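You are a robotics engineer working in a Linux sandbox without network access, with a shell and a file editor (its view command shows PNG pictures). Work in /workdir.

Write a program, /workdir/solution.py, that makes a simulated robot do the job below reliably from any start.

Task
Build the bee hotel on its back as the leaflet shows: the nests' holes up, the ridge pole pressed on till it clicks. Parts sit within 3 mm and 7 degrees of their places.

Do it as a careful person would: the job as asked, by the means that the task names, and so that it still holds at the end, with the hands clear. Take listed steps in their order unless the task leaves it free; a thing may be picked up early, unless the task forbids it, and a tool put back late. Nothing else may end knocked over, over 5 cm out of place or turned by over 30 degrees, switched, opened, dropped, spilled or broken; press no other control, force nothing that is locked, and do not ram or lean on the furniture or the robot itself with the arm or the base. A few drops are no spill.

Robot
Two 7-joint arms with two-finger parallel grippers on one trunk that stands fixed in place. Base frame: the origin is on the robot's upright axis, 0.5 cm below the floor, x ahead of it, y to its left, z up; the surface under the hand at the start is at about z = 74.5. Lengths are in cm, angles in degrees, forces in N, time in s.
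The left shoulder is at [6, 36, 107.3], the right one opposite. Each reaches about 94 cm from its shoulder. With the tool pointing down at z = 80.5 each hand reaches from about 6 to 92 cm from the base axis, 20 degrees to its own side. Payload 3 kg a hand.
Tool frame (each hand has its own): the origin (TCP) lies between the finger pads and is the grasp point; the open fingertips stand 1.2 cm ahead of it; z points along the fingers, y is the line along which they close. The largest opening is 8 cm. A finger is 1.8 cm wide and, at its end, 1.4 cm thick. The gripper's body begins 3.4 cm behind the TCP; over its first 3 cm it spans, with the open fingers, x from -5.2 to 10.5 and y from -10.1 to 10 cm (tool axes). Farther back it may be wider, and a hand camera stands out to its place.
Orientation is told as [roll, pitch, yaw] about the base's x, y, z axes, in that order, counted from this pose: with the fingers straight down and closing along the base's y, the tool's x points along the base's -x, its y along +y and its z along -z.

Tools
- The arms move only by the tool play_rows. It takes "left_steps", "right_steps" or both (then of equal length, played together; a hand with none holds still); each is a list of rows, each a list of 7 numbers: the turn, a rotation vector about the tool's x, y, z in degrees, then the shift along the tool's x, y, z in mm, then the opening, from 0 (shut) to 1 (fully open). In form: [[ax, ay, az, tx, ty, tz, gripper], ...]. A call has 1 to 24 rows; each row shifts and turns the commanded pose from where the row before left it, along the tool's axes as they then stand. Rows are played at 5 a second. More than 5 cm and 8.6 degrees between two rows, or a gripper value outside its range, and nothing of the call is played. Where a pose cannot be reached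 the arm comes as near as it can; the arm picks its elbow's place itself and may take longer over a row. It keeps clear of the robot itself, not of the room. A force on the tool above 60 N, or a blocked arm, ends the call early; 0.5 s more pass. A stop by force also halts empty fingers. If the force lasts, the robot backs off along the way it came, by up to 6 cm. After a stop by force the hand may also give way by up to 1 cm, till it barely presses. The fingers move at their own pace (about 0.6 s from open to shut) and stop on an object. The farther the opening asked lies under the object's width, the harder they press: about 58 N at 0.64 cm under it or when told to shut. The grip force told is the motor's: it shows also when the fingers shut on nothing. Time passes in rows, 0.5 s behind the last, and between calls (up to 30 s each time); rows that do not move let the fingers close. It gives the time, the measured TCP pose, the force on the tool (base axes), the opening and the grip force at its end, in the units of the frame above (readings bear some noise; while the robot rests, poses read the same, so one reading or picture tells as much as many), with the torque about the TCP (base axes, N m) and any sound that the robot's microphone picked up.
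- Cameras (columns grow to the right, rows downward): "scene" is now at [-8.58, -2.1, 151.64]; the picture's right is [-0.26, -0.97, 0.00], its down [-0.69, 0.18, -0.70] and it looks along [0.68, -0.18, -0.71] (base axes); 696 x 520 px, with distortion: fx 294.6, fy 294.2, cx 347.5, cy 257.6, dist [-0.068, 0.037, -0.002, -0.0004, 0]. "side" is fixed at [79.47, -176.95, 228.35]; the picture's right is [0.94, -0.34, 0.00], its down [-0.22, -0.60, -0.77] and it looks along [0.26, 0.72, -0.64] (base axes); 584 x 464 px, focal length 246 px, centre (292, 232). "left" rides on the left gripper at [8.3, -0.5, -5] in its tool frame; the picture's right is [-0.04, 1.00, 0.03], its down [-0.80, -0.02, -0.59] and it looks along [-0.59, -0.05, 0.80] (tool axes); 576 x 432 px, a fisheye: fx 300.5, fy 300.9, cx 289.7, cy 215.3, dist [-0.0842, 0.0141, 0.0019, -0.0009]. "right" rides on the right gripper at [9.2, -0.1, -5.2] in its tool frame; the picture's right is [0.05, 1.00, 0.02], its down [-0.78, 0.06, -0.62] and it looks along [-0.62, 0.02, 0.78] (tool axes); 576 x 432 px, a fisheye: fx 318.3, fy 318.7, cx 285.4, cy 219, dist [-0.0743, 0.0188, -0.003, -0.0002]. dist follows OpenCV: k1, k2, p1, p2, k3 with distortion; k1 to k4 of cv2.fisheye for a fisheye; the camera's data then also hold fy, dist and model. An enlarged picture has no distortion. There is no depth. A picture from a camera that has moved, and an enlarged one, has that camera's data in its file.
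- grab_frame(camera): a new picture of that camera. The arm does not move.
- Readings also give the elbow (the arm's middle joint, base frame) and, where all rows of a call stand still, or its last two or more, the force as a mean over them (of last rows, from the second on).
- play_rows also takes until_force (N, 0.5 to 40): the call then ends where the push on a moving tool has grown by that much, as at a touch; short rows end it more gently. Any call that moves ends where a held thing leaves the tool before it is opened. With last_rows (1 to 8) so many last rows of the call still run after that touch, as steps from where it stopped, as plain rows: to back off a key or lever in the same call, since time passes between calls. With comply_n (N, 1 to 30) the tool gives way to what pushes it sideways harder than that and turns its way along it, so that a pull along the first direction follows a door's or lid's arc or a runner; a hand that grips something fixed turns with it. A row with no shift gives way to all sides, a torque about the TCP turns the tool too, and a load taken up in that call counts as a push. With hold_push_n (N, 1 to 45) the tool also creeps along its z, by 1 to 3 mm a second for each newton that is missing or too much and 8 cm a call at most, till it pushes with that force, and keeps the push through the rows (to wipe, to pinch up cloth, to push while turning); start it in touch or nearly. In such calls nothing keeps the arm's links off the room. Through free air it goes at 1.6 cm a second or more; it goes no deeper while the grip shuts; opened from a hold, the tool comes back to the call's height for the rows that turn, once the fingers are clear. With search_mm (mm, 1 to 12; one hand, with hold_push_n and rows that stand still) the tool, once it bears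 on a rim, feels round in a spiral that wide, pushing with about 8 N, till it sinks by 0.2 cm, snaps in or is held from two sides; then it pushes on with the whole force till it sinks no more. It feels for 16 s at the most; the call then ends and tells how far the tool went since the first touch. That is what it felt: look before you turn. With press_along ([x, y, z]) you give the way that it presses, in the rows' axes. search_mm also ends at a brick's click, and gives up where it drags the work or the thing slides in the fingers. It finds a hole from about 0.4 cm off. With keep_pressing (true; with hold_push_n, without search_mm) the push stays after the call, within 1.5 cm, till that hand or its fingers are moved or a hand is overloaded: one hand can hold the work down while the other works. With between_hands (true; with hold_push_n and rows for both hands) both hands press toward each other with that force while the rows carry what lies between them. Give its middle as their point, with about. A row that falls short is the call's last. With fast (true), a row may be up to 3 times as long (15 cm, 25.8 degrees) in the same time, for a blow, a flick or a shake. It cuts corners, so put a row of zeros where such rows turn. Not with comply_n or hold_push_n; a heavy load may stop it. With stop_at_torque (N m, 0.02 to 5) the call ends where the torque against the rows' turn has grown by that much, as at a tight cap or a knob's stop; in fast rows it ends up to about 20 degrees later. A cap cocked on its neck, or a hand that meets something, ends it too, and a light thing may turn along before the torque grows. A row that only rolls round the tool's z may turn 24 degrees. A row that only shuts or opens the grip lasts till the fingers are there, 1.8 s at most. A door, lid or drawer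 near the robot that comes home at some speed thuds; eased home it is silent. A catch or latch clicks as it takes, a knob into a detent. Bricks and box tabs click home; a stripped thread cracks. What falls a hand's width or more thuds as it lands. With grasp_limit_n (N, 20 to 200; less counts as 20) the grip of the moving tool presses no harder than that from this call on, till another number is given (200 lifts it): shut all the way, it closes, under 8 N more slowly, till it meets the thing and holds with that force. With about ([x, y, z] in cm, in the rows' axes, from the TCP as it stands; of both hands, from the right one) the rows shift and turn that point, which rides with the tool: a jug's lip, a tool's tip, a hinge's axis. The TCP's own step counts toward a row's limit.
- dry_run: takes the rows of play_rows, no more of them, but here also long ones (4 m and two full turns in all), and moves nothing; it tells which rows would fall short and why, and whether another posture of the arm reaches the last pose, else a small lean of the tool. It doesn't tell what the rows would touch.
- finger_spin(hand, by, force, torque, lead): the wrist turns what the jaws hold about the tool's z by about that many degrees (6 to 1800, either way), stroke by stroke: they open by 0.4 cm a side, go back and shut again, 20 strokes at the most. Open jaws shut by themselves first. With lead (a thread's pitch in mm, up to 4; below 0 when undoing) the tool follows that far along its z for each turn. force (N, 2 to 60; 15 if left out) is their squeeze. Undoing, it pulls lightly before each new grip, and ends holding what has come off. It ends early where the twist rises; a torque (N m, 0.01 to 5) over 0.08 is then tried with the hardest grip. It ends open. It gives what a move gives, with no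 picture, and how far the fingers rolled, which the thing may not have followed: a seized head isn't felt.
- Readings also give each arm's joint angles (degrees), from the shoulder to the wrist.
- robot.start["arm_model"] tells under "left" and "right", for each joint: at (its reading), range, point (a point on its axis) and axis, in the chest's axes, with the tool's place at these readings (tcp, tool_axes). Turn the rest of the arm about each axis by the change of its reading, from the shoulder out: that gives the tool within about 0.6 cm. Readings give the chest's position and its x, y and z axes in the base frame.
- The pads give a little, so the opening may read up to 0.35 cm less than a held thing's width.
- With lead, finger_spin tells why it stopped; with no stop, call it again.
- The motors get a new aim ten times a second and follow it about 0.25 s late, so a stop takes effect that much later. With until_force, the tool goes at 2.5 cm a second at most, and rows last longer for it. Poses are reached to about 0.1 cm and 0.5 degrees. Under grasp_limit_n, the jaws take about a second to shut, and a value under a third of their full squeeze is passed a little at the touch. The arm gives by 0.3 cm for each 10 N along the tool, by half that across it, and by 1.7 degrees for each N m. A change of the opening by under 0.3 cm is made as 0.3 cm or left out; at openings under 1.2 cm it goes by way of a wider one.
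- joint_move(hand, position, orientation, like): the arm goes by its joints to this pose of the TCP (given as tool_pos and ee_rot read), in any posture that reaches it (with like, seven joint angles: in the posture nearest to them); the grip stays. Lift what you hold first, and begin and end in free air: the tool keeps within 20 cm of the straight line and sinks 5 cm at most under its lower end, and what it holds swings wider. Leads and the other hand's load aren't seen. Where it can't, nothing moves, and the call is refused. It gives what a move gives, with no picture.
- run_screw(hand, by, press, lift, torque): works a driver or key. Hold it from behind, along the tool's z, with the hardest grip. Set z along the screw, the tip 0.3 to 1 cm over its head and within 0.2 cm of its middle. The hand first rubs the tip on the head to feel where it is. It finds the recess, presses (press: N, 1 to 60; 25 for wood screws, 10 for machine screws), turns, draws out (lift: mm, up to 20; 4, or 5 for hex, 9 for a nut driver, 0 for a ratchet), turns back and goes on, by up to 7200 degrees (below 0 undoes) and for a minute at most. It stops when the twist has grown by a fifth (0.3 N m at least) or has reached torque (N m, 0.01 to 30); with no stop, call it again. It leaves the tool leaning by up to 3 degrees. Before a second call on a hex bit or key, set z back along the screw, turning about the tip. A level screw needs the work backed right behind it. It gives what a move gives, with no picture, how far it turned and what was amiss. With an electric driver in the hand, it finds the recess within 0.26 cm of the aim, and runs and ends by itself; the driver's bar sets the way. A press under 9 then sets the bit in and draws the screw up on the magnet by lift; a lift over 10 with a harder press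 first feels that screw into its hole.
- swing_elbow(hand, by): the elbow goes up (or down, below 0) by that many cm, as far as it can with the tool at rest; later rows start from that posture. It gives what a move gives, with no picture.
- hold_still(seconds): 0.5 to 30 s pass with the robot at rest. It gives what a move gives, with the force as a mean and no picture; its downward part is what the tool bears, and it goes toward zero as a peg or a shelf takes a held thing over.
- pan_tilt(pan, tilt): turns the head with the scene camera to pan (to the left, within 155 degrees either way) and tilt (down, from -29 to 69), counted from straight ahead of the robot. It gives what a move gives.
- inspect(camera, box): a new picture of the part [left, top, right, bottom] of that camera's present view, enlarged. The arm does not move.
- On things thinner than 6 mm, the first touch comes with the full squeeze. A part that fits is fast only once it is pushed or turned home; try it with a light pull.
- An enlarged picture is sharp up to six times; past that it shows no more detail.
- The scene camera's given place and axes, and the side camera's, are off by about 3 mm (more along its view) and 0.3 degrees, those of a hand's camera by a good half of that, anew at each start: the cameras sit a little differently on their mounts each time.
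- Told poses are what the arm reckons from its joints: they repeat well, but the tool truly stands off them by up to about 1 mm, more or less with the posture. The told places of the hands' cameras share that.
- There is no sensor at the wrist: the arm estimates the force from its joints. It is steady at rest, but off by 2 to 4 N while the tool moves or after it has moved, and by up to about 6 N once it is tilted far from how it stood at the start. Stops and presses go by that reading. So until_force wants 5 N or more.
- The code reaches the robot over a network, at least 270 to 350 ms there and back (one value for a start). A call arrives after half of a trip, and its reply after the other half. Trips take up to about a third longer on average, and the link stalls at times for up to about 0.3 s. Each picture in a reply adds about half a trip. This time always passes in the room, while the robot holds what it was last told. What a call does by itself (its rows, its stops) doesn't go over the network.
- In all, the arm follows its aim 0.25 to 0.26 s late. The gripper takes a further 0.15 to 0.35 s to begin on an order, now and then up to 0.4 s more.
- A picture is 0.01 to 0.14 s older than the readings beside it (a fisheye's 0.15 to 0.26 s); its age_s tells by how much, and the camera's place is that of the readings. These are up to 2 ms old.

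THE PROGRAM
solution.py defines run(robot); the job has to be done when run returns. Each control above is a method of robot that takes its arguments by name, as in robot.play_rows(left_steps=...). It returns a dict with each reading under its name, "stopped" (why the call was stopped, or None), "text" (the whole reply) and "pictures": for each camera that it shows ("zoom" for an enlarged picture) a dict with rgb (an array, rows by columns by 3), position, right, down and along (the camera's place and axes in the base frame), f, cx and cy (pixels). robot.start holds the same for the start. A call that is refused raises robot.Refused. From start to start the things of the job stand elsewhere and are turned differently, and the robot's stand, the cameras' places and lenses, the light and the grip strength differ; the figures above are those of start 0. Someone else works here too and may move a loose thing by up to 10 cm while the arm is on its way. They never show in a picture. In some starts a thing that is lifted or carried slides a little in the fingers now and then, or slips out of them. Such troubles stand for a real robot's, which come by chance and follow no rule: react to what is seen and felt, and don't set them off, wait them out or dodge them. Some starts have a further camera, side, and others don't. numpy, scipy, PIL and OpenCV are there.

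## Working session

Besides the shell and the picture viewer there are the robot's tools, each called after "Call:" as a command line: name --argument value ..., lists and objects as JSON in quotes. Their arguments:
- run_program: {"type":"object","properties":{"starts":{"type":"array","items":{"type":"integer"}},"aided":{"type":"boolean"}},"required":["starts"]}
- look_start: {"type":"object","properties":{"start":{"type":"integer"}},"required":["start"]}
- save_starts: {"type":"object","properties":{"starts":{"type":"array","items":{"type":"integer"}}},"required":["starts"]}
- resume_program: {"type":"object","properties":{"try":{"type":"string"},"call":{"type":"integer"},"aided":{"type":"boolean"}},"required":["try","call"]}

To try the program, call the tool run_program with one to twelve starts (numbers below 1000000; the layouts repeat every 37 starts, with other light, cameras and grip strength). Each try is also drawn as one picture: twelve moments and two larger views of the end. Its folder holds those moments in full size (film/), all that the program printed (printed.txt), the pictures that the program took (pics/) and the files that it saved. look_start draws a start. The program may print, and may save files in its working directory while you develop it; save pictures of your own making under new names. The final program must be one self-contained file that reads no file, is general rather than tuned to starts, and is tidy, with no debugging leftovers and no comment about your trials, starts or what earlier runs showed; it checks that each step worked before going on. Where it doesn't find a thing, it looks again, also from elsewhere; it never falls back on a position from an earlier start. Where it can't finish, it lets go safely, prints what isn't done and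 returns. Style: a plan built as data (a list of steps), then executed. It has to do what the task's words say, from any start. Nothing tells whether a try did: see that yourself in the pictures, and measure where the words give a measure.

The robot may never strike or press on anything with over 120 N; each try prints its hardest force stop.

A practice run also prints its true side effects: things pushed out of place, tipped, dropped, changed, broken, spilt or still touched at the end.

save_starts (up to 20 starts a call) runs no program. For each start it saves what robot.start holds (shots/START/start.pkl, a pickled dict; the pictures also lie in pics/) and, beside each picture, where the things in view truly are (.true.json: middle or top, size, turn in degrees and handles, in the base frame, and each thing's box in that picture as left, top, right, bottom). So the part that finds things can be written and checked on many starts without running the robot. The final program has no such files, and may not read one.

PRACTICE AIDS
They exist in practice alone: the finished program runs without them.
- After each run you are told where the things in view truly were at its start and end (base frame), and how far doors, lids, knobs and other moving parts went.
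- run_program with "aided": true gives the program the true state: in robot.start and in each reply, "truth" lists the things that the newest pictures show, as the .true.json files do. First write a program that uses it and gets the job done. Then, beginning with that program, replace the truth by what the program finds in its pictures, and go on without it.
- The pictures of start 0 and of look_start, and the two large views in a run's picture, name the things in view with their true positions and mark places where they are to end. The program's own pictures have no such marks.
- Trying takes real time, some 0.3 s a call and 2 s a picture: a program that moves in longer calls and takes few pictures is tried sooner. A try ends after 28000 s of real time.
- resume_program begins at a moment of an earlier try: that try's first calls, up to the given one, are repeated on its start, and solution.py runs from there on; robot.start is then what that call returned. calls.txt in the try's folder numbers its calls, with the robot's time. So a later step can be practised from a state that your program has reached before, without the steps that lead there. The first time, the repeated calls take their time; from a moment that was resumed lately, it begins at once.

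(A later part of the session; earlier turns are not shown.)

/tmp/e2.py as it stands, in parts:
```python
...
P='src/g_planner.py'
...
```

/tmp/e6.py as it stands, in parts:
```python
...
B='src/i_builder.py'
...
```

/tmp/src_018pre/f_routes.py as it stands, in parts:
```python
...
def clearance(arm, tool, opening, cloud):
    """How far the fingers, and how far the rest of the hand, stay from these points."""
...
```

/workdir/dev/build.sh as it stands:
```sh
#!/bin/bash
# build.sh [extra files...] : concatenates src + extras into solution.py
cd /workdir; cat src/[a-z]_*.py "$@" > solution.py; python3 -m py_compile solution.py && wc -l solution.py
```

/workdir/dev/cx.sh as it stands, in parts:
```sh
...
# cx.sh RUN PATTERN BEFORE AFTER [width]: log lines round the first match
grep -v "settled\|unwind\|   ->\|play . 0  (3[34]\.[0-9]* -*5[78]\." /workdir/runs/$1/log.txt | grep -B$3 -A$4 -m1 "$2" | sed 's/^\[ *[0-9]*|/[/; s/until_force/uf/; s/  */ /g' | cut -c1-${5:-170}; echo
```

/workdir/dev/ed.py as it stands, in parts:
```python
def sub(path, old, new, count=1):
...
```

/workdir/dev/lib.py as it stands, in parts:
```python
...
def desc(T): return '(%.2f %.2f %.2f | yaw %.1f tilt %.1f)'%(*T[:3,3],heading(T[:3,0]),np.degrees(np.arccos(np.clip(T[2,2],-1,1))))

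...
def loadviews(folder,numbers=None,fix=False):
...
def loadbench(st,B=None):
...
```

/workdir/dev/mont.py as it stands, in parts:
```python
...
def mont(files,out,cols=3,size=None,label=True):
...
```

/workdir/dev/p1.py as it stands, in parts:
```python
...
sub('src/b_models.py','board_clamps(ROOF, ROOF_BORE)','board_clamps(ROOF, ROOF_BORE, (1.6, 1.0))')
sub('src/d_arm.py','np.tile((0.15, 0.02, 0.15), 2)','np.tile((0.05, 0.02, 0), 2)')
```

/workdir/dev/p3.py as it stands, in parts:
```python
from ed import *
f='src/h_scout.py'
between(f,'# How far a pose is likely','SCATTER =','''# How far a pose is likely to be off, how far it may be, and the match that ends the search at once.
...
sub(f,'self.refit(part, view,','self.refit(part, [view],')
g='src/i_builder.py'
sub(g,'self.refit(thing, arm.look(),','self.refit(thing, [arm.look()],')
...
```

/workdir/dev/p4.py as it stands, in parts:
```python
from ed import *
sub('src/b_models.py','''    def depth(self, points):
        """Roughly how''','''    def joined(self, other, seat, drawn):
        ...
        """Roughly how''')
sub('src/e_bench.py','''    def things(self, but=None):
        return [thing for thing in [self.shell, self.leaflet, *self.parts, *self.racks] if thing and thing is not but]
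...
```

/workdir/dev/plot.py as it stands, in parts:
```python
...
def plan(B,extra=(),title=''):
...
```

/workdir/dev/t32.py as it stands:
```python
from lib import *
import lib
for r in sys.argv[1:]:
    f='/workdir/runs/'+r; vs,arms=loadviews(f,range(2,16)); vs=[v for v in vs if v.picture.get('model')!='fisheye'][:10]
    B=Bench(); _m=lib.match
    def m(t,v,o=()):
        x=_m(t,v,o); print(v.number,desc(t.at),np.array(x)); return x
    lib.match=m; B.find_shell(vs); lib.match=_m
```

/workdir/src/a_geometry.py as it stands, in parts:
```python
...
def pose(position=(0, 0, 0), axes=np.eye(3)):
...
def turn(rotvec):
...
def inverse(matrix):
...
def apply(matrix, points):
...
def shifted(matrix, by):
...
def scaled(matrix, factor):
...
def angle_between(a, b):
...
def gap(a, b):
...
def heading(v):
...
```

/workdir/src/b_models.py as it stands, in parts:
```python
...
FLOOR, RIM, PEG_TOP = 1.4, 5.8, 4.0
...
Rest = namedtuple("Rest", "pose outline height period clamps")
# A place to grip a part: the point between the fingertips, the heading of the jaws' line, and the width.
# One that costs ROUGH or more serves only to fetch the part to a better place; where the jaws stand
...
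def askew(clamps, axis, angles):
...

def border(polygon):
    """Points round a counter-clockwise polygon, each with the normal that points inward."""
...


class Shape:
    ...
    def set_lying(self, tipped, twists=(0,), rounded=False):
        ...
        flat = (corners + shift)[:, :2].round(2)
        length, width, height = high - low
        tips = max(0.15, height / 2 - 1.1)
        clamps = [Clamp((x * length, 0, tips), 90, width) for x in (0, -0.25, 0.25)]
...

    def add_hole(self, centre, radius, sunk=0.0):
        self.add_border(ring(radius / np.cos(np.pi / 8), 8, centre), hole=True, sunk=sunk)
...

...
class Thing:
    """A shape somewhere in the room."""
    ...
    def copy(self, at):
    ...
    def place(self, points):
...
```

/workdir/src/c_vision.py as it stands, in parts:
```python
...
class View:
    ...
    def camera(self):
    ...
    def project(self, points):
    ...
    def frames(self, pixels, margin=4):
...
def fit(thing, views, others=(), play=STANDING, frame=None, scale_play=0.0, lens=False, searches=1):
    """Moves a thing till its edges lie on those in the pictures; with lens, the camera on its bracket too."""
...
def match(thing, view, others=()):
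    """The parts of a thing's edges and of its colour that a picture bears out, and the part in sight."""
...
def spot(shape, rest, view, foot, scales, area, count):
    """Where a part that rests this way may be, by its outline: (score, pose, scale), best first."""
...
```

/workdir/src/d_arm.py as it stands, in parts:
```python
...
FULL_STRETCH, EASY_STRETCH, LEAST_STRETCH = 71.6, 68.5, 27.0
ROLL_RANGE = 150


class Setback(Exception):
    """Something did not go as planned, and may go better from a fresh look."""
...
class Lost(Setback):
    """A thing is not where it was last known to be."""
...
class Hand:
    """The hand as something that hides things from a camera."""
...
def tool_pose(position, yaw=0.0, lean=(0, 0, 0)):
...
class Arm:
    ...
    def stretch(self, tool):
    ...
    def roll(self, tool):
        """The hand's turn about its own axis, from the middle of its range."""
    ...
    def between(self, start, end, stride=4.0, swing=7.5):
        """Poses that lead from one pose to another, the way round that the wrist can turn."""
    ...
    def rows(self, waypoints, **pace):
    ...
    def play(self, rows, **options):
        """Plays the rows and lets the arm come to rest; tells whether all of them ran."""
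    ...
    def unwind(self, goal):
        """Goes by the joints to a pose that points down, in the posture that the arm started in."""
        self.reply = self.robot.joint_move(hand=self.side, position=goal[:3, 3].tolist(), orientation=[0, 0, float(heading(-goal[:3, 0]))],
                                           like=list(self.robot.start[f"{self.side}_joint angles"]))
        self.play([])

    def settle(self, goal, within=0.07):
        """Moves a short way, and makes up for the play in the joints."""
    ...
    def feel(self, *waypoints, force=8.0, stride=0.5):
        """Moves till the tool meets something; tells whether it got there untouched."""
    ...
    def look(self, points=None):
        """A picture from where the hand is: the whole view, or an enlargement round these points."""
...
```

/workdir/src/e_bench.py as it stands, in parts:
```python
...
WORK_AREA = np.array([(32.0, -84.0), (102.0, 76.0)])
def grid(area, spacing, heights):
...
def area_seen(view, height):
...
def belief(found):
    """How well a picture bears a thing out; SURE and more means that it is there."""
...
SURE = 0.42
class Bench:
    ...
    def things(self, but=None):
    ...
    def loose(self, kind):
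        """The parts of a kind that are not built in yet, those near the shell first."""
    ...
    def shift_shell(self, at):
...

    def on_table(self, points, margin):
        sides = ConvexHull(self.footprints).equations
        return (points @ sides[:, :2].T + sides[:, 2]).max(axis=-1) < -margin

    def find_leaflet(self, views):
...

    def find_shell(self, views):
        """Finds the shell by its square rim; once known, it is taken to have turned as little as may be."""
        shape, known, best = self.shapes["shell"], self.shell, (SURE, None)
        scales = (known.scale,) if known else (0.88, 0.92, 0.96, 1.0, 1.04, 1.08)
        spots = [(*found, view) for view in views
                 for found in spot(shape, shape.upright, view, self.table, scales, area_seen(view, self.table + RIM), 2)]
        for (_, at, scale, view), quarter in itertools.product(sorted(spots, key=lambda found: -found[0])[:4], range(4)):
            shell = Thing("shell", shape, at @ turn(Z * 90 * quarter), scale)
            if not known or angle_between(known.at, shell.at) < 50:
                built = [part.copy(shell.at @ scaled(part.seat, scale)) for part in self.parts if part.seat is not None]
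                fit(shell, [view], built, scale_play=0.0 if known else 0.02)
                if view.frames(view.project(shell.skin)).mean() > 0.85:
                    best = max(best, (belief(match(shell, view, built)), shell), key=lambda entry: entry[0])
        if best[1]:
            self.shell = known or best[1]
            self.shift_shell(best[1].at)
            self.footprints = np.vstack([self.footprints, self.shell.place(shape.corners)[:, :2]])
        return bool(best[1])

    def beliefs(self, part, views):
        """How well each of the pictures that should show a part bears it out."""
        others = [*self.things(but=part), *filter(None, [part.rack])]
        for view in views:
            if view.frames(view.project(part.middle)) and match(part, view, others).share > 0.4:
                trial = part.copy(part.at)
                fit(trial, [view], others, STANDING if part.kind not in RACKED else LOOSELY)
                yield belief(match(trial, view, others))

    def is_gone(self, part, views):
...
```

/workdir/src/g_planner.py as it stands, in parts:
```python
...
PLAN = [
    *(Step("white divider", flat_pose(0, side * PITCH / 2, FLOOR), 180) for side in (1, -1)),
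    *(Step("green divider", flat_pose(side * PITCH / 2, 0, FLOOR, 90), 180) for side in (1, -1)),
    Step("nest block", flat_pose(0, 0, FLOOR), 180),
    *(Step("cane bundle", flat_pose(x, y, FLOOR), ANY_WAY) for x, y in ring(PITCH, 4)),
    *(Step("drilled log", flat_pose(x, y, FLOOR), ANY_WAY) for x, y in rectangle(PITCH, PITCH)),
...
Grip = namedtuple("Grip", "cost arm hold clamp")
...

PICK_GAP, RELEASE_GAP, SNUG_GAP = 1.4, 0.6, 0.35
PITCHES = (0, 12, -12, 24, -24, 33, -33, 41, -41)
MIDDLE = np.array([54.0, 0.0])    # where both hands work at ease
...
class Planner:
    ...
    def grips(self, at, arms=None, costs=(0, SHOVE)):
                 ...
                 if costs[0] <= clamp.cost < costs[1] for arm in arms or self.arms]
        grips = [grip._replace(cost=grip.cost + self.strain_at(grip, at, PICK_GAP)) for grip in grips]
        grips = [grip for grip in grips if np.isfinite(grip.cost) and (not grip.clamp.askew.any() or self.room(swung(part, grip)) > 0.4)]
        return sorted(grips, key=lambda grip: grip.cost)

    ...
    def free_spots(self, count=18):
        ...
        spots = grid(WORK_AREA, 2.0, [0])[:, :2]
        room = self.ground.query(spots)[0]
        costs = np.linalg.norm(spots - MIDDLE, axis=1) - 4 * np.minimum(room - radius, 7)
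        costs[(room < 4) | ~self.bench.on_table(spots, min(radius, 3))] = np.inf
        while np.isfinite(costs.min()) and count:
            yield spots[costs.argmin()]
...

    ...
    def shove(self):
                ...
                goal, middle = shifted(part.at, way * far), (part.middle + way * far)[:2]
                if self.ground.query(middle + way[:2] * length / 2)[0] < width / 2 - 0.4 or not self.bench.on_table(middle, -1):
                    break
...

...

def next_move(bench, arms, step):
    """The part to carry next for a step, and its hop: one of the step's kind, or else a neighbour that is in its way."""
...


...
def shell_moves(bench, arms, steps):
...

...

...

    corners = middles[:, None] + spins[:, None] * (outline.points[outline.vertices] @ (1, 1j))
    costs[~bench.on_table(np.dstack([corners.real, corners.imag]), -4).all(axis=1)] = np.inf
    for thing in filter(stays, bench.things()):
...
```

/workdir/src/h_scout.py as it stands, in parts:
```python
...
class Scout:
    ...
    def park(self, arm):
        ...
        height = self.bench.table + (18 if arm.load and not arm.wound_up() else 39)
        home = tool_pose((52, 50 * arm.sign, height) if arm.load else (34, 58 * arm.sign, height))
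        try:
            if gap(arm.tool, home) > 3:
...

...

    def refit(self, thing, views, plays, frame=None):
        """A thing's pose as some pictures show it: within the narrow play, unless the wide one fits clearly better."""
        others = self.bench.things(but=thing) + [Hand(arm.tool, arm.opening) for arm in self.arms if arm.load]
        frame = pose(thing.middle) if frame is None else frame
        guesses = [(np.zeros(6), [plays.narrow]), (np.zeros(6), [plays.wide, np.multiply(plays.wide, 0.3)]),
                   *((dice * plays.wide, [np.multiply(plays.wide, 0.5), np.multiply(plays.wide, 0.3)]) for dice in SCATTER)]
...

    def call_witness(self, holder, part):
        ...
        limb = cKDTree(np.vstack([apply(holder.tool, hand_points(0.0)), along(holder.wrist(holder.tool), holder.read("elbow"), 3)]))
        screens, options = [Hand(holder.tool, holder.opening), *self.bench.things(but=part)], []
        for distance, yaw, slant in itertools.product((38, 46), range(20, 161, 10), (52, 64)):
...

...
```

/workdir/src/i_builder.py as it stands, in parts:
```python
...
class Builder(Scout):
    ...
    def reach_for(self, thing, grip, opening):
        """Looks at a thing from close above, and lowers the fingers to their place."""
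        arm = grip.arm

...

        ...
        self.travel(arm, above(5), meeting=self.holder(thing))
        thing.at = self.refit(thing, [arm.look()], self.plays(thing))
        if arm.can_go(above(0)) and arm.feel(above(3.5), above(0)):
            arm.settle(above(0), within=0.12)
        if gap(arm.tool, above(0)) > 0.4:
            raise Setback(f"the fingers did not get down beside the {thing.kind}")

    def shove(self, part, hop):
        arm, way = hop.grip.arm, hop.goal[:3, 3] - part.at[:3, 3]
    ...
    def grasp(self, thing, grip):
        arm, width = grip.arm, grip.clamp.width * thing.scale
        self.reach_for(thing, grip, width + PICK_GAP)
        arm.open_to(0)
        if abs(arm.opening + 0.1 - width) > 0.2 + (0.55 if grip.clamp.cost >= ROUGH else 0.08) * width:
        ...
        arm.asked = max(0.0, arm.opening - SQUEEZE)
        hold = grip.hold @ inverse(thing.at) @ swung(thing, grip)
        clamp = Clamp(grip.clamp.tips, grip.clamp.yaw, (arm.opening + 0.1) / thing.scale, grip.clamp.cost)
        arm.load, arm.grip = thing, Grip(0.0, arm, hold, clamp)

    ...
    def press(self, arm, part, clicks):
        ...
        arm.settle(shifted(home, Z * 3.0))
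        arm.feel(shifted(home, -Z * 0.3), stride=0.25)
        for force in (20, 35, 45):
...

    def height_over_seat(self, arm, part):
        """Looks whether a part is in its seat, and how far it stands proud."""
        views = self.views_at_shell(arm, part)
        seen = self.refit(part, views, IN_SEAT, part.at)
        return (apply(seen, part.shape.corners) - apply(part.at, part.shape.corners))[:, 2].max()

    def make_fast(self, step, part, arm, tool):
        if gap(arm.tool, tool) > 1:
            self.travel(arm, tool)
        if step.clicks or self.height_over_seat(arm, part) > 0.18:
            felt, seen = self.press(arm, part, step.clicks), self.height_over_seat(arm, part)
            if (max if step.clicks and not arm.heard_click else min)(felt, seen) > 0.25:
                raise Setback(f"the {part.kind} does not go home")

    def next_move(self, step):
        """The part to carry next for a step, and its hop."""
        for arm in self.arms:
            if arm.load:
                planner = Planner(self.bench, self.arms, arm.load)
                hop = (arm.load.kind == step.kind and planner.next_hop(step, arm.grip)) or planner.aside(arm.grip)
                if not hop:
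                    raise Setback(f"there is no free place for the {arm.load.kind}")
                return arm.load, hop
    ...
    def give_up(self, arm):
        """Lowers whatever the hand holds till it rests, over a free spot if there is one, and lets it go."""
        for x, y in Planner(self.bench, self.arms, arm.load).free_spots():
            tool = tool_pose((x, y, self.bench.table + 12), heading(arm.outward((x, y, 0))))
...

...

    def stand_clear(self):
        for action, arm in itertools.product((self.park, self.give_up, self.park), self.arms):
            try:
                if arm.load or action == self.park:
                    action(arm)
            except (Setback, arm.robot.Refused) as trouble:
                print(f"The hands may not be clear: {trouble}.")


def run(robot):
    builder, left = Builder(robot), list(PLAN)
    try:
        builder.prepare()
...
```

View /workdir/pics/m.png

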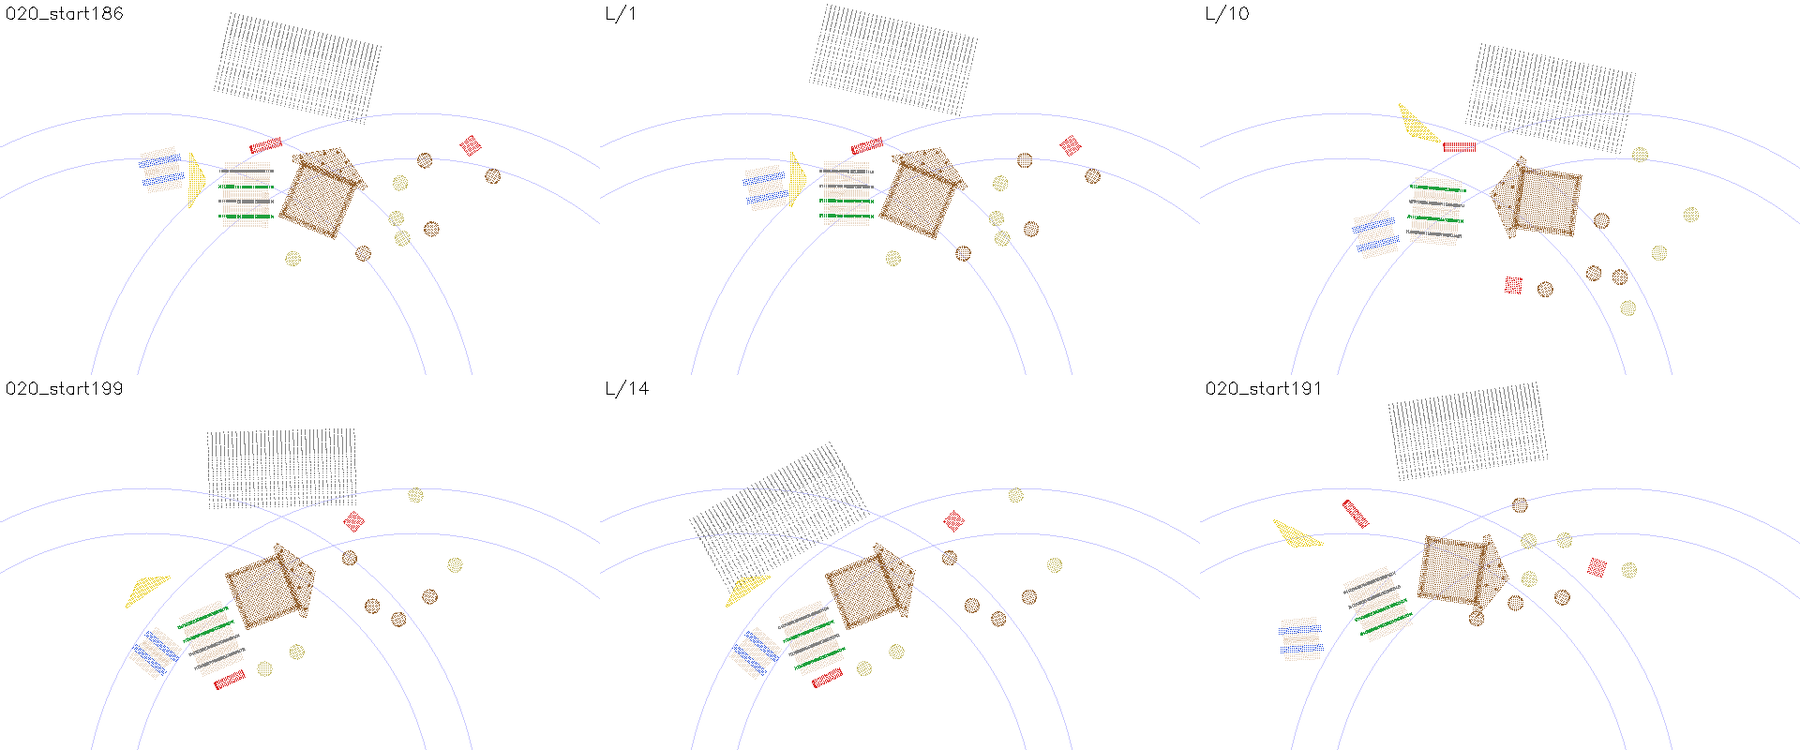

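```bash
cd /workdir/dev && grep "drag\|aside" ../runs/020_start186/log.txt | cut -c1-200; cat > t34.py <<'E'
# why has a loose part no grips?  t34.py RUN VIEW KIND
from lib import *
from plot import plan
vs,arms=loadviews('/workdir/runs/'+sys.argv[1],[int(sys.argv[2])]); B=loadbench(vs[0].d['state']); arms=list(arms.values())
p=B.loose(sys.argv[3])[0]; p.known_way_up=True; P=Planner(B,arms,p); rows=[]
for c,hold,cl in holds(p.shape,p.resting,p.scale):
    for a in arms:
        T=p.at@inverse(hold)
        if a.stretch(T)<FULL_STRETCH+1 and abs(a.roll(T))<150:
            f,b=clearance(a,T,min(8,cl.width*p.scale+PICK_GAP),P.cloud); r=P.room(swung(p,Grip(0,a,hold,cl)))
            rows.append((-min(FULL_STRETCH-a.stretch(T),f*3-.1,b-.3,r-.4),'%s c%.0f tips%s ask%s pitch %.0f stretch %.1f f %.2f b %.2f room %.2f'%(a.side[0],cl.cost,np.array(cl.tips),cl.askew[2],np.degrees(np.arcsin(T[2,0])),a.stretch(T),f,b,r)))
for r in sorted(rows)[:14]: print(r[1])
step=[s for s in PLAN if s.kind==p.kind][0]; h=P.next_hop(step); print(h and (h.to,h.cost,desc(h.goal)))
mont([plan(B,[p.copy(h.goal).skin] if h and h.to!='seat' else [])],'/workdir/pics/m.png',1,700)
E
python t34.py 020_start186 135 'ridge pole'
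```

```text
[ 284| 113] drag ('(71.70 -9.87 74.22|yaw -112.4 tilt 0.1)', '(61.70 -9.87 74.22|yaw -112.4 tilt 0.1)', 'right', ['cane bundle'])
[ 284| 113]   aside cane bundle [56.04 -3.15 77.39]
[ 389| 240] drag ('(66.58 -8.16 74.30|yaw -111.2 tilt 0.0)', '(62.58 -8.16 74.30|yaw -111.2 tilt 0.0)', 'right', [])
l c21 tips[7.35 0.   0.4 ] ask0.0 pitch 12 stretch 70.3 f 0.30 b 1.41 room 2.32
l c20 tips[7.35 0.   0.4 ] ask0.0 pitch 12 stretch 70.9 f 0.18 b 1.41 room 2.32
l c20 tips[ 7.35 -0.4   0.4 ] ask0.0 pitch 12 stretch 71.2 f 0.56 b 1.41 room 2.32
l c20 tips[7.35 0.4  0.4 ] ask0.0 pitch 12 stretch 70.6 f 0.05 b 1.41 room 2.32
l c21 tips[7.35 0.   0.4 ] ask0.0 pitch 24 stretch 67.4 f 0.04 b 0.23 room 2.32
l c20 tips[ 7.35 -0.4   0.4 ] ask0.0 pitch 24 stretch 68.8 f 0.28 b 0.23 room 2.32
l c6 tips[0.   0.   0.15] ask45.0 pitch 24 stretch 71.6 f 1.72 b 0.23 room 0.41
l c20 tips[7.35 0.   0.4 ] ask0.0 pitch 24 stretch 68.5 f 0.00 b 0.23 room 2.32
l c20 tips[7.35 0.4  0.4 ] ask0.0 pitch 24 stretch 68.2 f 0.00 b 0.23 room 2.32
l c21 tips[7.35 0.   0.4 ] ask0.0 pitch 24 stretch 71.3 f 0.00 b 0.23 room 2.32
l c6 tips[2.74 0.   0.15] ask45.0 pitch 24 stretch 70.0 f 0.00 b 0.23 room 2.04
l c0 tips[2.08 0.   0.15] ask0.0 pitch -41 stretch 71.8 f 0.00 b 0.00 room 2.32
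l c20 tips[ 7.35 -0.4   0.4 ] ask0.0 pitch -12 stretch 71.2 f 0.56 b 0.00 room 2.32
l c20 tips[ 7.35 -0.4   0.4 ] ask0.0 pitch -24 stretch 68.8 f 0.28 b 0.00 room 2.32
None
```

View /workdir/pics/m.png

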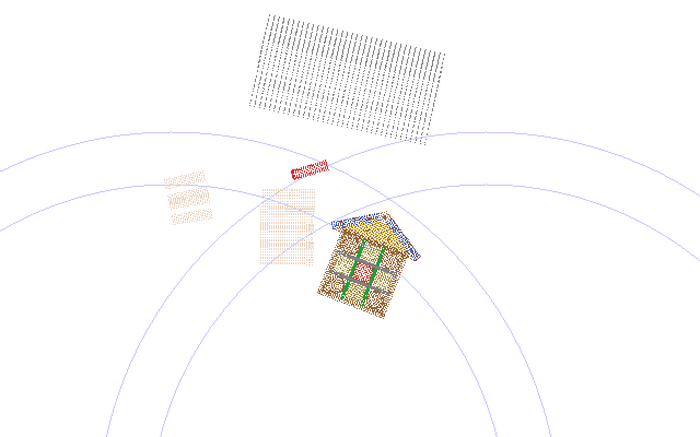

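```bash
cd /workdir/runs && for d in */; do [ -f $d/log.txt ] && grep -q slipped $d/log.txt && { echo "== $d"; grep -v "settled\|unwind\|   ->\|play . 0  (3[34]\.[0-9]* -*5[78]\.\|refit" $d/log.txt | grep -B3 '\] !! .*slipped' | sed 's/^\[ *[0-9]*|/[/; s/until_force/uf/; s/  */ /g; s/F \[[^]]*\]//' | cut -c1-125; }; done; grep -h "left the tool" */calls.txt | head; head -c 600 020_start191/calls.txt
```

```text
== 015_start115/
[ 530] play l 12 {'uf': 8.0} (79.32 6.86 80.45|yaw -167.1 tilt 11.8)  open 5.22 
[ 531] play l 0 (79.32 6.86 80.48|yaw -167.1 tilt 11.8)  open 3.86 
[ 533] hop [79.29 6.91 80.47] ('seat', 'left', 'cost 1.3 short 0.70', 'pitch 12', '(-4.80 -4.80 1.40|yaw 30.0 tilt 0.0)')
[ 533] !! build v2 Lost the drilled log slipped out of the fingers
--
[ 648] play r 12 {'uf': 8.0} (64.33 -25.33 80.57|yaw 4.9 tilt 0.2)  open 5.27 
[ 650] play r 0 (64.33 -25.33 80.55|yaw 4.9 tilt 0.2)  open 3.75 
[ 652] hop [ 64.3 -25.36 80.41] ('seat', 'right', 'cost 2.1 short 0.35', 'pitch 0', '(4.80 -4.80 1.40|yaw 0.0 tilt 0.0)')
[ 652] !! build v18 Lost the drilled log slipped out of the fingers
== 017_start150/
[ 548] play r 12 {'uf': 8.0} (58.90 -49.81 79.00|yaw 116.0 tilt 0.1)  open 5.28 
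[ 549] play r 0 (58.90 -49.81 79.03|yaw 116.0 tilt 0.1)  open 3.9 
[ 551] hop [ 58.84 -49.9 78.88] ('seat', 'right', 'cost 0.5 short 0.35', 'pitch 0', '(-0.00 -4.80 1.40|yaw 135.0 tilt 0.0)')
[ 551] !! build v69 Lost the cane bundle slipped out of the fingers
--
[ 803] play r 11 {'uf': 8.0} (78.54 -36.56 79.05|yaw -21.1 tilt 0.2)  open 5.33 
[ 805] play r 0 (78.60 -36.55 79.04|yaw -21.1 tilt 0.2)  open 3.85 
[ 807] hop [ 78.55 -36.54 78.93] ('seat', 'right', 'cost 0.5 short 0.35', 'pitch -0', '(-4.80 4.80 1.40|yaw 0.0 tilt 0.0)')
[ 807] !! build v99 Lost the drilled log slipped out of the fingers
== 017_start153/
[ 398] play r 11 {'uf': 8.0} (75.61 -13.12 79.79|yaw 143.7 tilt 0.1)  open 5.25 
[ 400] play r 0 (75.61 -13.12 79.80|yaw 143.7 tilt 0.1)  open 3.89 
[ 402] hop [ 75.62 -13.12 79.61] ('seat', 'right', 'cost 0.5 short 0.35', 'pitch -0', '(4.80 0.00 1.40|yaw 15.0 tilt 0.0)')
[ 402] !! build v54 Lost the cane bundle slipped out of the fingers
== 019_start153/
[1001] play l 11 {'uf': 8.0} (45.22 37.15 75.41|yaw -65.6 tilt 0.1)  open 3.63 
[1002] play l 0 (45.23 37.15 75.43|yaw -65.6 tilt 0.3)  open 2.04 
[1004] hop [46.07 35.31 77.65] ('hand', 'left', 'cost 0.6 short 0.00', 'pitch 0', '(54.00 0.00 97.09|yaw -90.0 tilt 0.0)')
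[1004] !! build v123 Lost the ridge pole slipped out of the fingers
== 020_start191/
[ 120] aside drilled log [60.03 1.26 77.76]
[ 174] play r 12 {'uf': 8.0} (59.97 1.45 80.17|yaw 154.2 tilt 0.1)  open 5.3 
[ 176] play r 0 (60.01 1.47 80.19|yaw 154.2 tilt 0.4)  open 3.98 
[ 176] !! put_aside v24 Lost the drilled log slipped out of the fingers
--
[ 877] play l 11 {'uf': 8.0} (83.96 22.19 80.30|yaw 15.1 tilt 11.8)  open 5.36 
[ 879] play l 0 (83.98 22.19 80.31|yaw 15.1 tilt 11.8)  open 3.89 
[ 880] hop [83.89 22.18 80.25] ('seat', 'left', 'cost 1.1 short 0.70', 'pitch -12', '(4.80 -4.80 1.40|yaw 180.0 tilt 0.0)')
[ 883] !! build v103 Lost the drilled log slipped out of the fingers
== 020_start195/
[ 445] hop [66.54 12.32 77.59] ('seat', 'right', 'cost 0.5 short 0.00', 'pitch 0', '(-2.40 0.00 1.40|yaw 90.0 tilt 0.0)')
[ 461] play r 11 {'uf': 8.0} (66.77 12.32 79.51|yaw 84.6 tilt 0.4)  open 2.04 
[ 462] play r 0 (66.77 12.32 79.52|yaw 84.6 tilt 0.4)  open 0.53 
[ 462] !! build v59 Lost the green divider slipped out of the fingers
--
[1033] hop [ 45.99 -32. 76.67] ('seat', 'right', 'cost 4.2 short 1.75', 'pitch -0', '(0.00 10.23 1.40|yaw 0.0 tilt 0.0)')
[1053] play r 11 {'uf': 8.0} (46.03 -32.03 78.94|yaw -20.2 tilt 0.4)  open 5.6 
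[1055] play r 0 (46.02 -32.04 78.94|yaw -20.6 tilt 0.3)  open 4.09 
[1055] !! build v127 Lost the gable block slipped out of the fingers
== 020_start196/
[ 517] play r 11 {'uf': 8.0} (69.54 -50.98 79.16|yaw 7.9 tilt 0.2)  open 5.28 
[ 519] play r 0 (69.54 -50.98 79.17|yaw 7.9 tilt 0.2)  open 3.86 
[ 521] hop [ 69.48 -50.99 79.08] ('seat', 'right', 'cost 0.5 short 0.35', 'pitch -0', '(0.00 0.00 1.40|yaw 0.0 tilt 0.0)')
[ 523] !! build v64 Lost the nest block slipped out of the fingers
== 020_start199/
[1182] play r 12 {'uf': 8.0} (42.53 16.21 76.24|yaw -110.2 tilt 24.0)  open 6.0 
[1184] play r 0 (42.53 16.21 76.24|yaw -110.2 tilt 24.0)  open 1.92 
[1186] hop [41.03 12.46 78.01] ('table', 'right', 'cost 6.3 short 0.00', 'pitch 24', '(62.02 -27.51 75.68|yaw 120.0 tilt 90.0
[1190] !! build v133 Lost the ridge pole slipped out of the fingers
== 020_start206/
[ 806] play r 11 {'uf': 8.0} (54.55 14.80 81.40|yaw 80.6 tilt 0.7)  open 2.73 
[ 807] play r 0 (54.56 14.80 81.41|yaw 80.6 tilt 0.7)  open 1.23 
[ 809] hop [54.51 14.79 80.65] ('seat', 'right', 'cost 0.0 short 0.00', 'pitch 1', '(-5.84 10.46 1.40|yaw -148.0 tilt 0.0)')
[ 809] !! build v107 Lost the roof board slipped out of the fingers
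1 0.2 s grab_frame
2 0.7 s grab_frame
3 5.0 s play_rows
4 6.2 s joint_move
5 7.4 s play_rows
6 10.7 s play_rows
7 11.0 s inspect
8 12.3 s joint_move
9 13.5 s play_rows
10 16.2 s play_rows
11 16.5 s inspect
12 17.7 s joint_move
13 19.0 s play_rows
14 21.8 s play_rows
15 22.1 s inspect
16 22.6 s grab_frame
17 23.8 s joint_move
18 25.0 s play_rows
19 27.8 s play_rows
20 28.1 s inspect
21 29.4 s joint_move
22 30.6 s play_rows
23 33.2 s play_rows
24 33.6 s inspect
25 34.1 s grab_frame
26 38.1 s play_rows
27 39.7 s joint_move
28 40.9 s play_rows
29 43.3 s play_rows
30 43.7 s inspect
31 46.5 s play_r
```

```bash
cd /workdir/dev && cp -r ../src /tmp/src_020 && cat > /tmp/e1.py <<'E'
import sys; sys.path.insert(0,'/workdir/dev')
from ed import *
# F1
between('src/e_bench.py','    def find_shell(self, views):','    def beliefs(','''    def find_shell(self, views):
        """Finds the shell by its square rim, turned as the pictures agree, or as little as may be once it is known."""
        shape, known, rated = self.shapes["shell"], self.shell, []
        scales = (known.scale,) if known else (0.88, 0.92, 0.96, 1.0, 1.04, 1.08)
        spots = [(*found, view) for view in views
                 for found in spot(shape, shape.upright, view, self.table, scales, area_seen(view, self.table + RIM), 2)]
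        for (_, at, scale, view), quarter in itertools.product(sorted(spots, key=lambda found: -found[0])[:5], range(4)):
            shell = Thing("shell", shape, at @ turn(Z * 90 * quarter), scale)
            if not known or angle_between(known.at, shell.at) < 50:
                built = [part.copy(shell.at @ scaled(part.seat, scale)) for part in self.parts if part.seat is not None]
                fit(shell, [view], built, scale_play=0.0 if known else 0.02)
                found = match(shell, view, built)
                if view.frames(view.project(shell.skin)).mean() > 0.85 and belief(found) > SURE:
                    rated.append((belief(found) * (1 if built else found.share), shell))

        def backing(entry):
            own, shell = entry
            alike = [score for score, other in rated if gap(other.at, shell.at) < 2 and angle_between(other.at, shell.at) < 10]
            return (sum(alike) + SURE) / (len(alike) + 1), own

        if rated:
            _, shell = max(rated, key=backing)
            self.shell = known or shell
            self.shift_shell(shell.at)
            self.footprints = np.vstack([self.footprints, shell.place(shape.corners)[:, :2]])
        return bool(rated)

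''')
sub('src/e_bench.py','''    def on_table(self, points, margin):
        sides = ConvexHull(self.footprints).equations
        return (points @ sides[:, :2].T + sides[:, 2]).max(axis=-1) < -margin
''','''    def inset(self, points):
        """How far the points lie inside what is known to be table."""
        sides = ConvexHull(self.footprints).equations
        return -(points @ sides[:, :2].T + sides[:, 2]).max(axis=-1)
''')
sub('src/g_planner.py','''        room = self.ground.query(spots)[0]
        costs = np.linalg.norm(spots - MIDDLE, axis=1) - 4 * np.minimum(room - radius, 7)
        costs[(room < 4) | ~self.bench.on_table(spots, min(radius, 3))] = np.inf
''','''        room, inset = self.ground.query(spots)[0], self.bench.inset(spots)
        costs = np.linalg.norm((spots - MIDDLE) * (1.3, 1), axis=1) - 4 * np.minimum(room - radius, 5) - 2 * np.minimum(inset, 8)
        costs[(room < 4) | (inset < min(radius, 3))] = np.inf
''')
sub('src/g_planner.py','or not self.bench.on_table(middle, -1):','or self.bench.inset(middle) < -1:')
sub('src/g_planner.py','costs[~bench.on_table(np.dstack([corners.real, corners.imag]), -4).all(axis=1)] = np.inf','costs[bench.inset(np.dstack([corners.real, corners.imag])).min(axis=1) < -4] = np.inf')
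# F4, F5
between('src/b_models.py','# A place to grip a part:','def border(','''# A place to grip a part: the point between the fingertips, the heading of the jaws' line, the width, and
# by how much more the jaws open.  One that costs ROUGH or more serves only to fetch the part to a better
# place; where the jaws stand askew (a rotation vector), the part swings round by that much as they shut.
# One that costs SHOVE is a place behind the part, from which the shut fingers can push it.
PICK_GAP, ROUGH, SHOVE = 1.4, 4.0, 20.0
Clamp = namedtuple("Clamp", "tips yaw width cost askew slack", defaults=[0.0, np.zeros(3), PICK_GAP])


def askew(clamps, axis, angles):
    return [clamp._replace(cost=max(clamp.cost, ROUGH) + angle / 30, askew=axis * angle * way, slack=PICK_GAP + max(angle / 18, angle / 7 - 4))
            for clamp in clamps for angle in angles for way in (-1, 1)]


def lying_clamps(length, width, height):
    tips, angles = max(0.15, height / 2 - 1.1), [angle for angle in (15, 30, 45, 57) if width + angle / 10 < 8]
    clamps = [Clamp((x * length, 0, tips), 90, width) for x in (0, -0.25, 0.25)]
    clamps += [Clamp((x * length, 0, max(tips, height / 2 - 0.5)), 90, width, 2.0, slack=0.7) for x in (0, -0.25, 0.25)]
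    clamps += [Clamp((0, 0, tips), 0, length, ROUGH + 1)] * bool(length < 7)
    clamps += askew([Clamp((x * length, 0, tips), 90, width) for x in (0, -0.33, 0.33)], Z, angles[:-1])
    clamps += askew([Clamp((x * length, 0, max(tips, height / 2 - 0.55)), 90, width, 2 * ROUGH) for x in np.linspace(-0.4, 0.4, 5)], Z, angles[1:])
    return clamps + [Clamp((end * (length / 2 + 3.2), y, 0.4), yaw, 0.0, SHOVE + abs(y) + abs(yaw) / 30)
                     for end in (-1, 1) for y, yaw in ((0, 0), (-0.4, 0), (0.4, 0), (0, -30), (0, 30))]


''')
between('src/b_models.py','        length, width, height = high - low\n','    def add_hole(','''        self.twists, clamps = twists, lying_clamps(*(high - low))
        self.lying = [Rest(pose(shift) @ tipped @ turn(Z * twist), border(flat[ConvexHull(flat).vertices]),
                           (high - low)[2] / (2 if rounded else 1), 180, clamps) for twist in twists]

''')
sub('src/g_planner.py','PICK_GAP, RELEASE_GAP, SNUG_GAP = 1.4, 0.6, 0.35','RELEASE_GAP, SNUG_GAP = 0.6, 0.35')
sub('src/g_planner.py','grip.cost + self.strain_at(grip, at, PICK_GAP)) for grip in grips]\n        grips = [grip for grip in grips if np.isfinite','grip.cost + self.strain_at(grip, at, grip.clamp.slack)) for grip in grips]\n        grips = [grip for grip in grips if np.isfinite')
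# F2
sub('src/i_builder.py','''        thing.at = self.refit(thing, [arm.look()], self.plays(thing))
        if arm.can_go''','''        view = arm.look()
        thing.at = self.refit(thing, [view], self.plays(thing))
        if arm.can_go''')
sub('src/i_builder.py','''            raise Setback(f"the fingers did not get down beside the {thing.kind}")
''','''            raise Setback(f"the fingers did not get down beside the {thing.kind}")
        return view
''')
sub('src/i_builder.py','and lowers the fingers to their place."""','and lowers the fingers to their place; gives the picture."""')
sub('src/i_builder.py','        self.reach_for(thing, grip, width + PICK_GAP)\n','''        view = self.reach_for(thing, grip, width + grip.clamp.slack)
        twists = [turn(Z * twist) for twist in (thing.shape.twists if thing.stands else [0])]
        twist = max(twists, key=lambda twist: match(thing.copy(thing.at @ twist), view, self.screens(thing)).edges)
''')
sub('src/i_builder.py','hold = grip.hold @ inverse(thing.at) @ swung(thing, grip)\n','hold = grip.hold @ inverse(thing.at) @ swung(thing, grip) @ twist\n')
sub('src/h_scout.py','''    def refit(self''','''    def screens(self, thing):
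        """What may hide a thing from a camera."""
        return self.bench.things(but=thing) + [Hand(arm.tool, arm.opening) for arm in self.arms if arm.load]

    def refit(self''')
sub('src/h_scout.py','''        others = self.bench.things(but=thing) + [Hand(arm.tool, arm.opening) for arm in self.arms if arm.load]
        frame = pose(thing.middle) if frame is None else frame
''','''        others, frame = self.screens(thing), pose(thing.middle) if frame is None else frame
''')
sub('src/h_scout.py','screens, options = [Hand(holder.tool, holder.opening), *self.bench.things(but=part)], []','screens, options = self.screens(part), []')
# F3
sub('src/d_arm.py','ROLL_RANGE = 150\n','ROLL_RANGE = 150\nELBOW_UP = [-38, -37, 0, 144, 0, 72, -38]    # joint angles with plenty of room on all sides\n')
between('src/d_arm.py','        """Goes by the joints to a pose that','        self.play([])\n\n    def settle','''        """Goes by the joints to a pose that points down, with the elbow up."""
        self.reply = self.robot.joint_move(hand=self.side, position=goal[:3, 3].tolist(),
                                           orientation=[0, 0, float(heading(-goal[:3, 0]))], like=ELBOW_UP)
''')
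sub('src/h_scout.py','''        home = tool_pose((52, 50 * arm.sign, height) if arm.load else (34, 58 * arm.sign, height))
''','''        home = tool_pose((34, 58 * arm.sign, height))
        if arm.load:
            spots = grid(WORK_AREA, 2.0, [height])
            home = tool_pose(min(spots[self.bench.inset(spots[:, :2]) > 2], key=lambda spot: gap(pose(spot), home)))
''')
# seated part not seen; letting go safely
between('src/i_builder.py','    def height_over_seat(','    def next_move(','''    def height_over_seat(self, arm, part):
        """How far a part is seen to stand proud of its seat; NaN if it is not seen there."""
        views = self.views_at_shell(arm, part)
        try:
            seen = self.refit(part, views, IN_SEAT, part.at)
        except Lost:
            return np.nan
        return (apply(seen, part.shape.corners) - apply(part.at, part.shape.corners))[:, 2].max()

    def make_fast(self, step, part, arm, tool):
        """Checks that a part is home, by sight and, unless it clearly is, by pressing on it."""
        if gap(arm.tool, tool) > 1:
            self.travel(arm, tool)
        if step.clicks or not self.height_over_seat(arm, part) < 0.18:
            felt, seen = self.press(arm, part, step.clicks), self.height_over_seat(arm, part)
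            if felt < -0.45 and np.isnan(seen):
                part.seat = self.placed = None
                raise Lost(f"the {part.kind} is not in its seat", part)
            if (np.fmax if step.clicks and not arm.heard_click else np.fmin)(felt, seen) > 0.25:
                raise Setback(f"the {part.kind} does not go home")

''')
sub('src/i_builder.py','arm.feel(shifted(home, -Z * 0.3), stride=0.25)','arm.feel(shifted(home, -Z * 0.7), stride=0.25)')
sub('src/i_builder.py','Planner(self.bench, self.arms, arm.load).free_spots():','Planner(self.bench, self.arms, arm.load).free_spots(count=100):')
between('src/i_builder.py','    def stand_clear(self):','\n\ndef run(','''    def stand_clear(self):
        for action, arm in itertools.product((self.give_up, self.park), self.arms):
            try:
                if arm.load or action == self.park:
                    action(arm)
            except (Setback, arm.robot.Refused) as trouble:
                print(f"The hands may not be clear: {trouble}.")
''')
E
python /tmp/e1.py && python t34.py 020_start186 135 'ridge pole' | grep -v " c2[01] "; python t34.py 020_start199 130 'ridge pole' | grep -v " c2[01] " | tail -4;  python t34.py 020_start191 123 'drilled log' | grep -v " c2[01] " | tail -4; python t32.py 020_start196 | tail -1
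```

```text
l c10 tips[3.32 0.   0.56] ask57.0 pitch 24 stretch 69.7 f 0.61 b 0.23 room 2.47
l c10 tips[3.32 0.   0.56] ask45.0 pitch 24 stretch 69.7 f 0.08 b 0.23 room 2.38
l c10 tips[1.66 0.   0.56] ask57.0 pitch 24 stretch 70.6 f 1.27 b 0.23 room 1.37
l c6 tips[2.74 0.   0.15] ask45.0 pitch 24 stretch 70.0 f 0.16 b 0.23 room 2.04
l c10 tips[1.66 0.   0.56] ask45.0 pitch 24 stretch 70.7 f 0.50 b 0.23 room 1.41
l c10 tips[0.   0.   0.56] ask45.0 pitch 24 stretch 71.6 f 1.56 b 0.23 room 0.41
l c6 tips[0.   0.   0.15] ask45.0 pitch 24 stretch 71.6 f 1.56 b 0.23 room 0.41
None
l c10 tips[3.32 0.   0.56] ask-57.0 pitch -12 stretch 33.9 f 0.98 b 2.00 room 2.70
l c10 tips[3.32 0.   0.56] ask-57.0 pitch 0 stretch 33.7 f 0.82 b 2.00 room 2.70
l c10 tips[3.32 0.   0.56] ask-57.0 pitch 12 stretch 33.9 f 0.98 b 2.00 room 2.70
('hand', np.float64(3.987817130688025), '(54.00 0.00 97.60 | yaw 90.0 tilt 0.0)')
l c5 tips[0.   0.   0.86] ask0.0 pitch -33 stretch 71.3 f 2.00 b 0.62 room inf
l c5 tips[0.   0.   0.86] ask0.0 pitch 33 stretch 71.3 f 2.00 b 0.62 room inf
('table', np.float64(19.99575979715874), '(69.44 -10.82 76.47 | yaw 10.0 tilt 90.0)')
13 (71.40 9.06 74.31 | yaw -11.7 tilt 0.0) [0.37 0.88 0.8 ]
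```

```bash
cd /workdir/dev && cat > /tmp/e1.py <<'E'
import sys; sys.path.insert(0,'/workdir/dev')
from ed import *
sub('src/g_planner.py','PITCHES = (0, 12, -12, 24,','PITCHES = (0, 12, -12, 18, -18, 24,')
sub('src/b_models.py','askew([Clamp((x * length, 0, max(tips, height / 2 - 0.55)), 90, width, 2 * ROUGH)','askew([Clamp((x * length, 0, tips), 90, width, 2 * ROUGH)')
E
python /tmp/e1.py && python t34.py 020_start186 135 'ridge pole' | grep -v " c2[01] "; sed -i 's/B.find_shell(vs); lib.match=_m/B.find_shell(vs); lib.match=_m; print(desc(B.shell.at))/' t32.py; python t32.py 020_start196 | tail -1; (python t10.py L/1 L/2 L/5 L/7 L/9 L/11 L/15 > /tmp/a.txt 2>&1 & python t10.py L/10 L/14 L/25 L/30 L/32 L/33 L/34 > /tmp/b.txt 2>&1; wait; cat /tmp/a.txt /tmp/b.txt)
```

```text
l c10 tips[3.32 0.   0.15] ask57.0 pitch 18 stretch 70.9 f 0.77 b 0.84 room 2.47
l c10 tips[3.32 0.   0.15] ask45.0 pitch 18 stretch 71.0 f 0.14 b 0.84 room 2.38
l c6 tips[2.74 0.   0.15] ask45.0 pitch 18 stretch 71.3 f 0.23 b 0.84 room 2.04
l c10 tips[3.32 0.   0.15] ask57.0 pitch 24 stretch 69.7 f 0.61 b 0.23 room 2.47
l c10 tips[3.32 0.   0.15] ask45.0 pitch 24 stretch 69.7 f 0.08 b 0.23 room 2.38
l c10 tips[1.66 0.   0.15] ask57.0 pitch 24 stretch 70.6 f 1.27 b 0.23 room 1.37
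l c6 tips[2.74 0.   0.15] ask45.0 pitch 24 stretch 70.0 f 0.16 b 0.23 room 2.04
('table', np.float64(21.77380903732961), '(79.87 21.41 75.23 | yaw -160.0 tilt 90.0)')
(71.52 -15.97 74.31 | yaw -75.5 tilt 0.0)
L/1 40s [-10.  -6.] 105 right ['cane', 'dril'] | neR3 ga>t20~ gaL4 ri>t19~ ri>h1
L/2 42s [-8.  0.] 0 right ['dril'] | caR4 ga>t13 gaR4 ri>t14~ ri>h1
L/5 49s [-6. -4.] 30 left [] | drR4 gaL4 ri>t7 ri>h1
L/7 37s [-6.  4.] 15 right [] | ga>t14 gaR4 ri>h1
L/9 71s  | ga>t10 gaR5 ri>t13~ ri>h1
L/11 33s [-10.   4.] 60 right ['cane'] | drR4 drR7 ga>t23~ gaR4 ri>h1
L/15 46s [0. 0.] 105 right ['dril'] | drR3 gaL4 ri>t9 ri>h0
L/10 41s [-10.   6.] 0 right ['nest'] | ga>t17~ gaR4 ri>t20~ ri>h1
L/14 59s [-4. -4.] -45 right ['cane'] | neR3 caR5 ga>t19~ gaR5 ri>t20~ ri>h1
L/25 18s [-8. -2.] 0 left [] | drR4 gaL4 ri>h2
L/30 17s  | gaL6 ri>t8 ri>h0
L/32 34s  | caR4 gaL5 ri>t19~ ri>h3
L/33 30s [-12.  -2.] 0 right ['dril'] | gaL5 ri>t9 ri>h1
L/34 23s [-6.  4.] -30 left [] | gaL5 ri>h2
```

```bash
cd /workdir && dev/build.sh dev/hooks.py
```

```text
2083 solution.py
```

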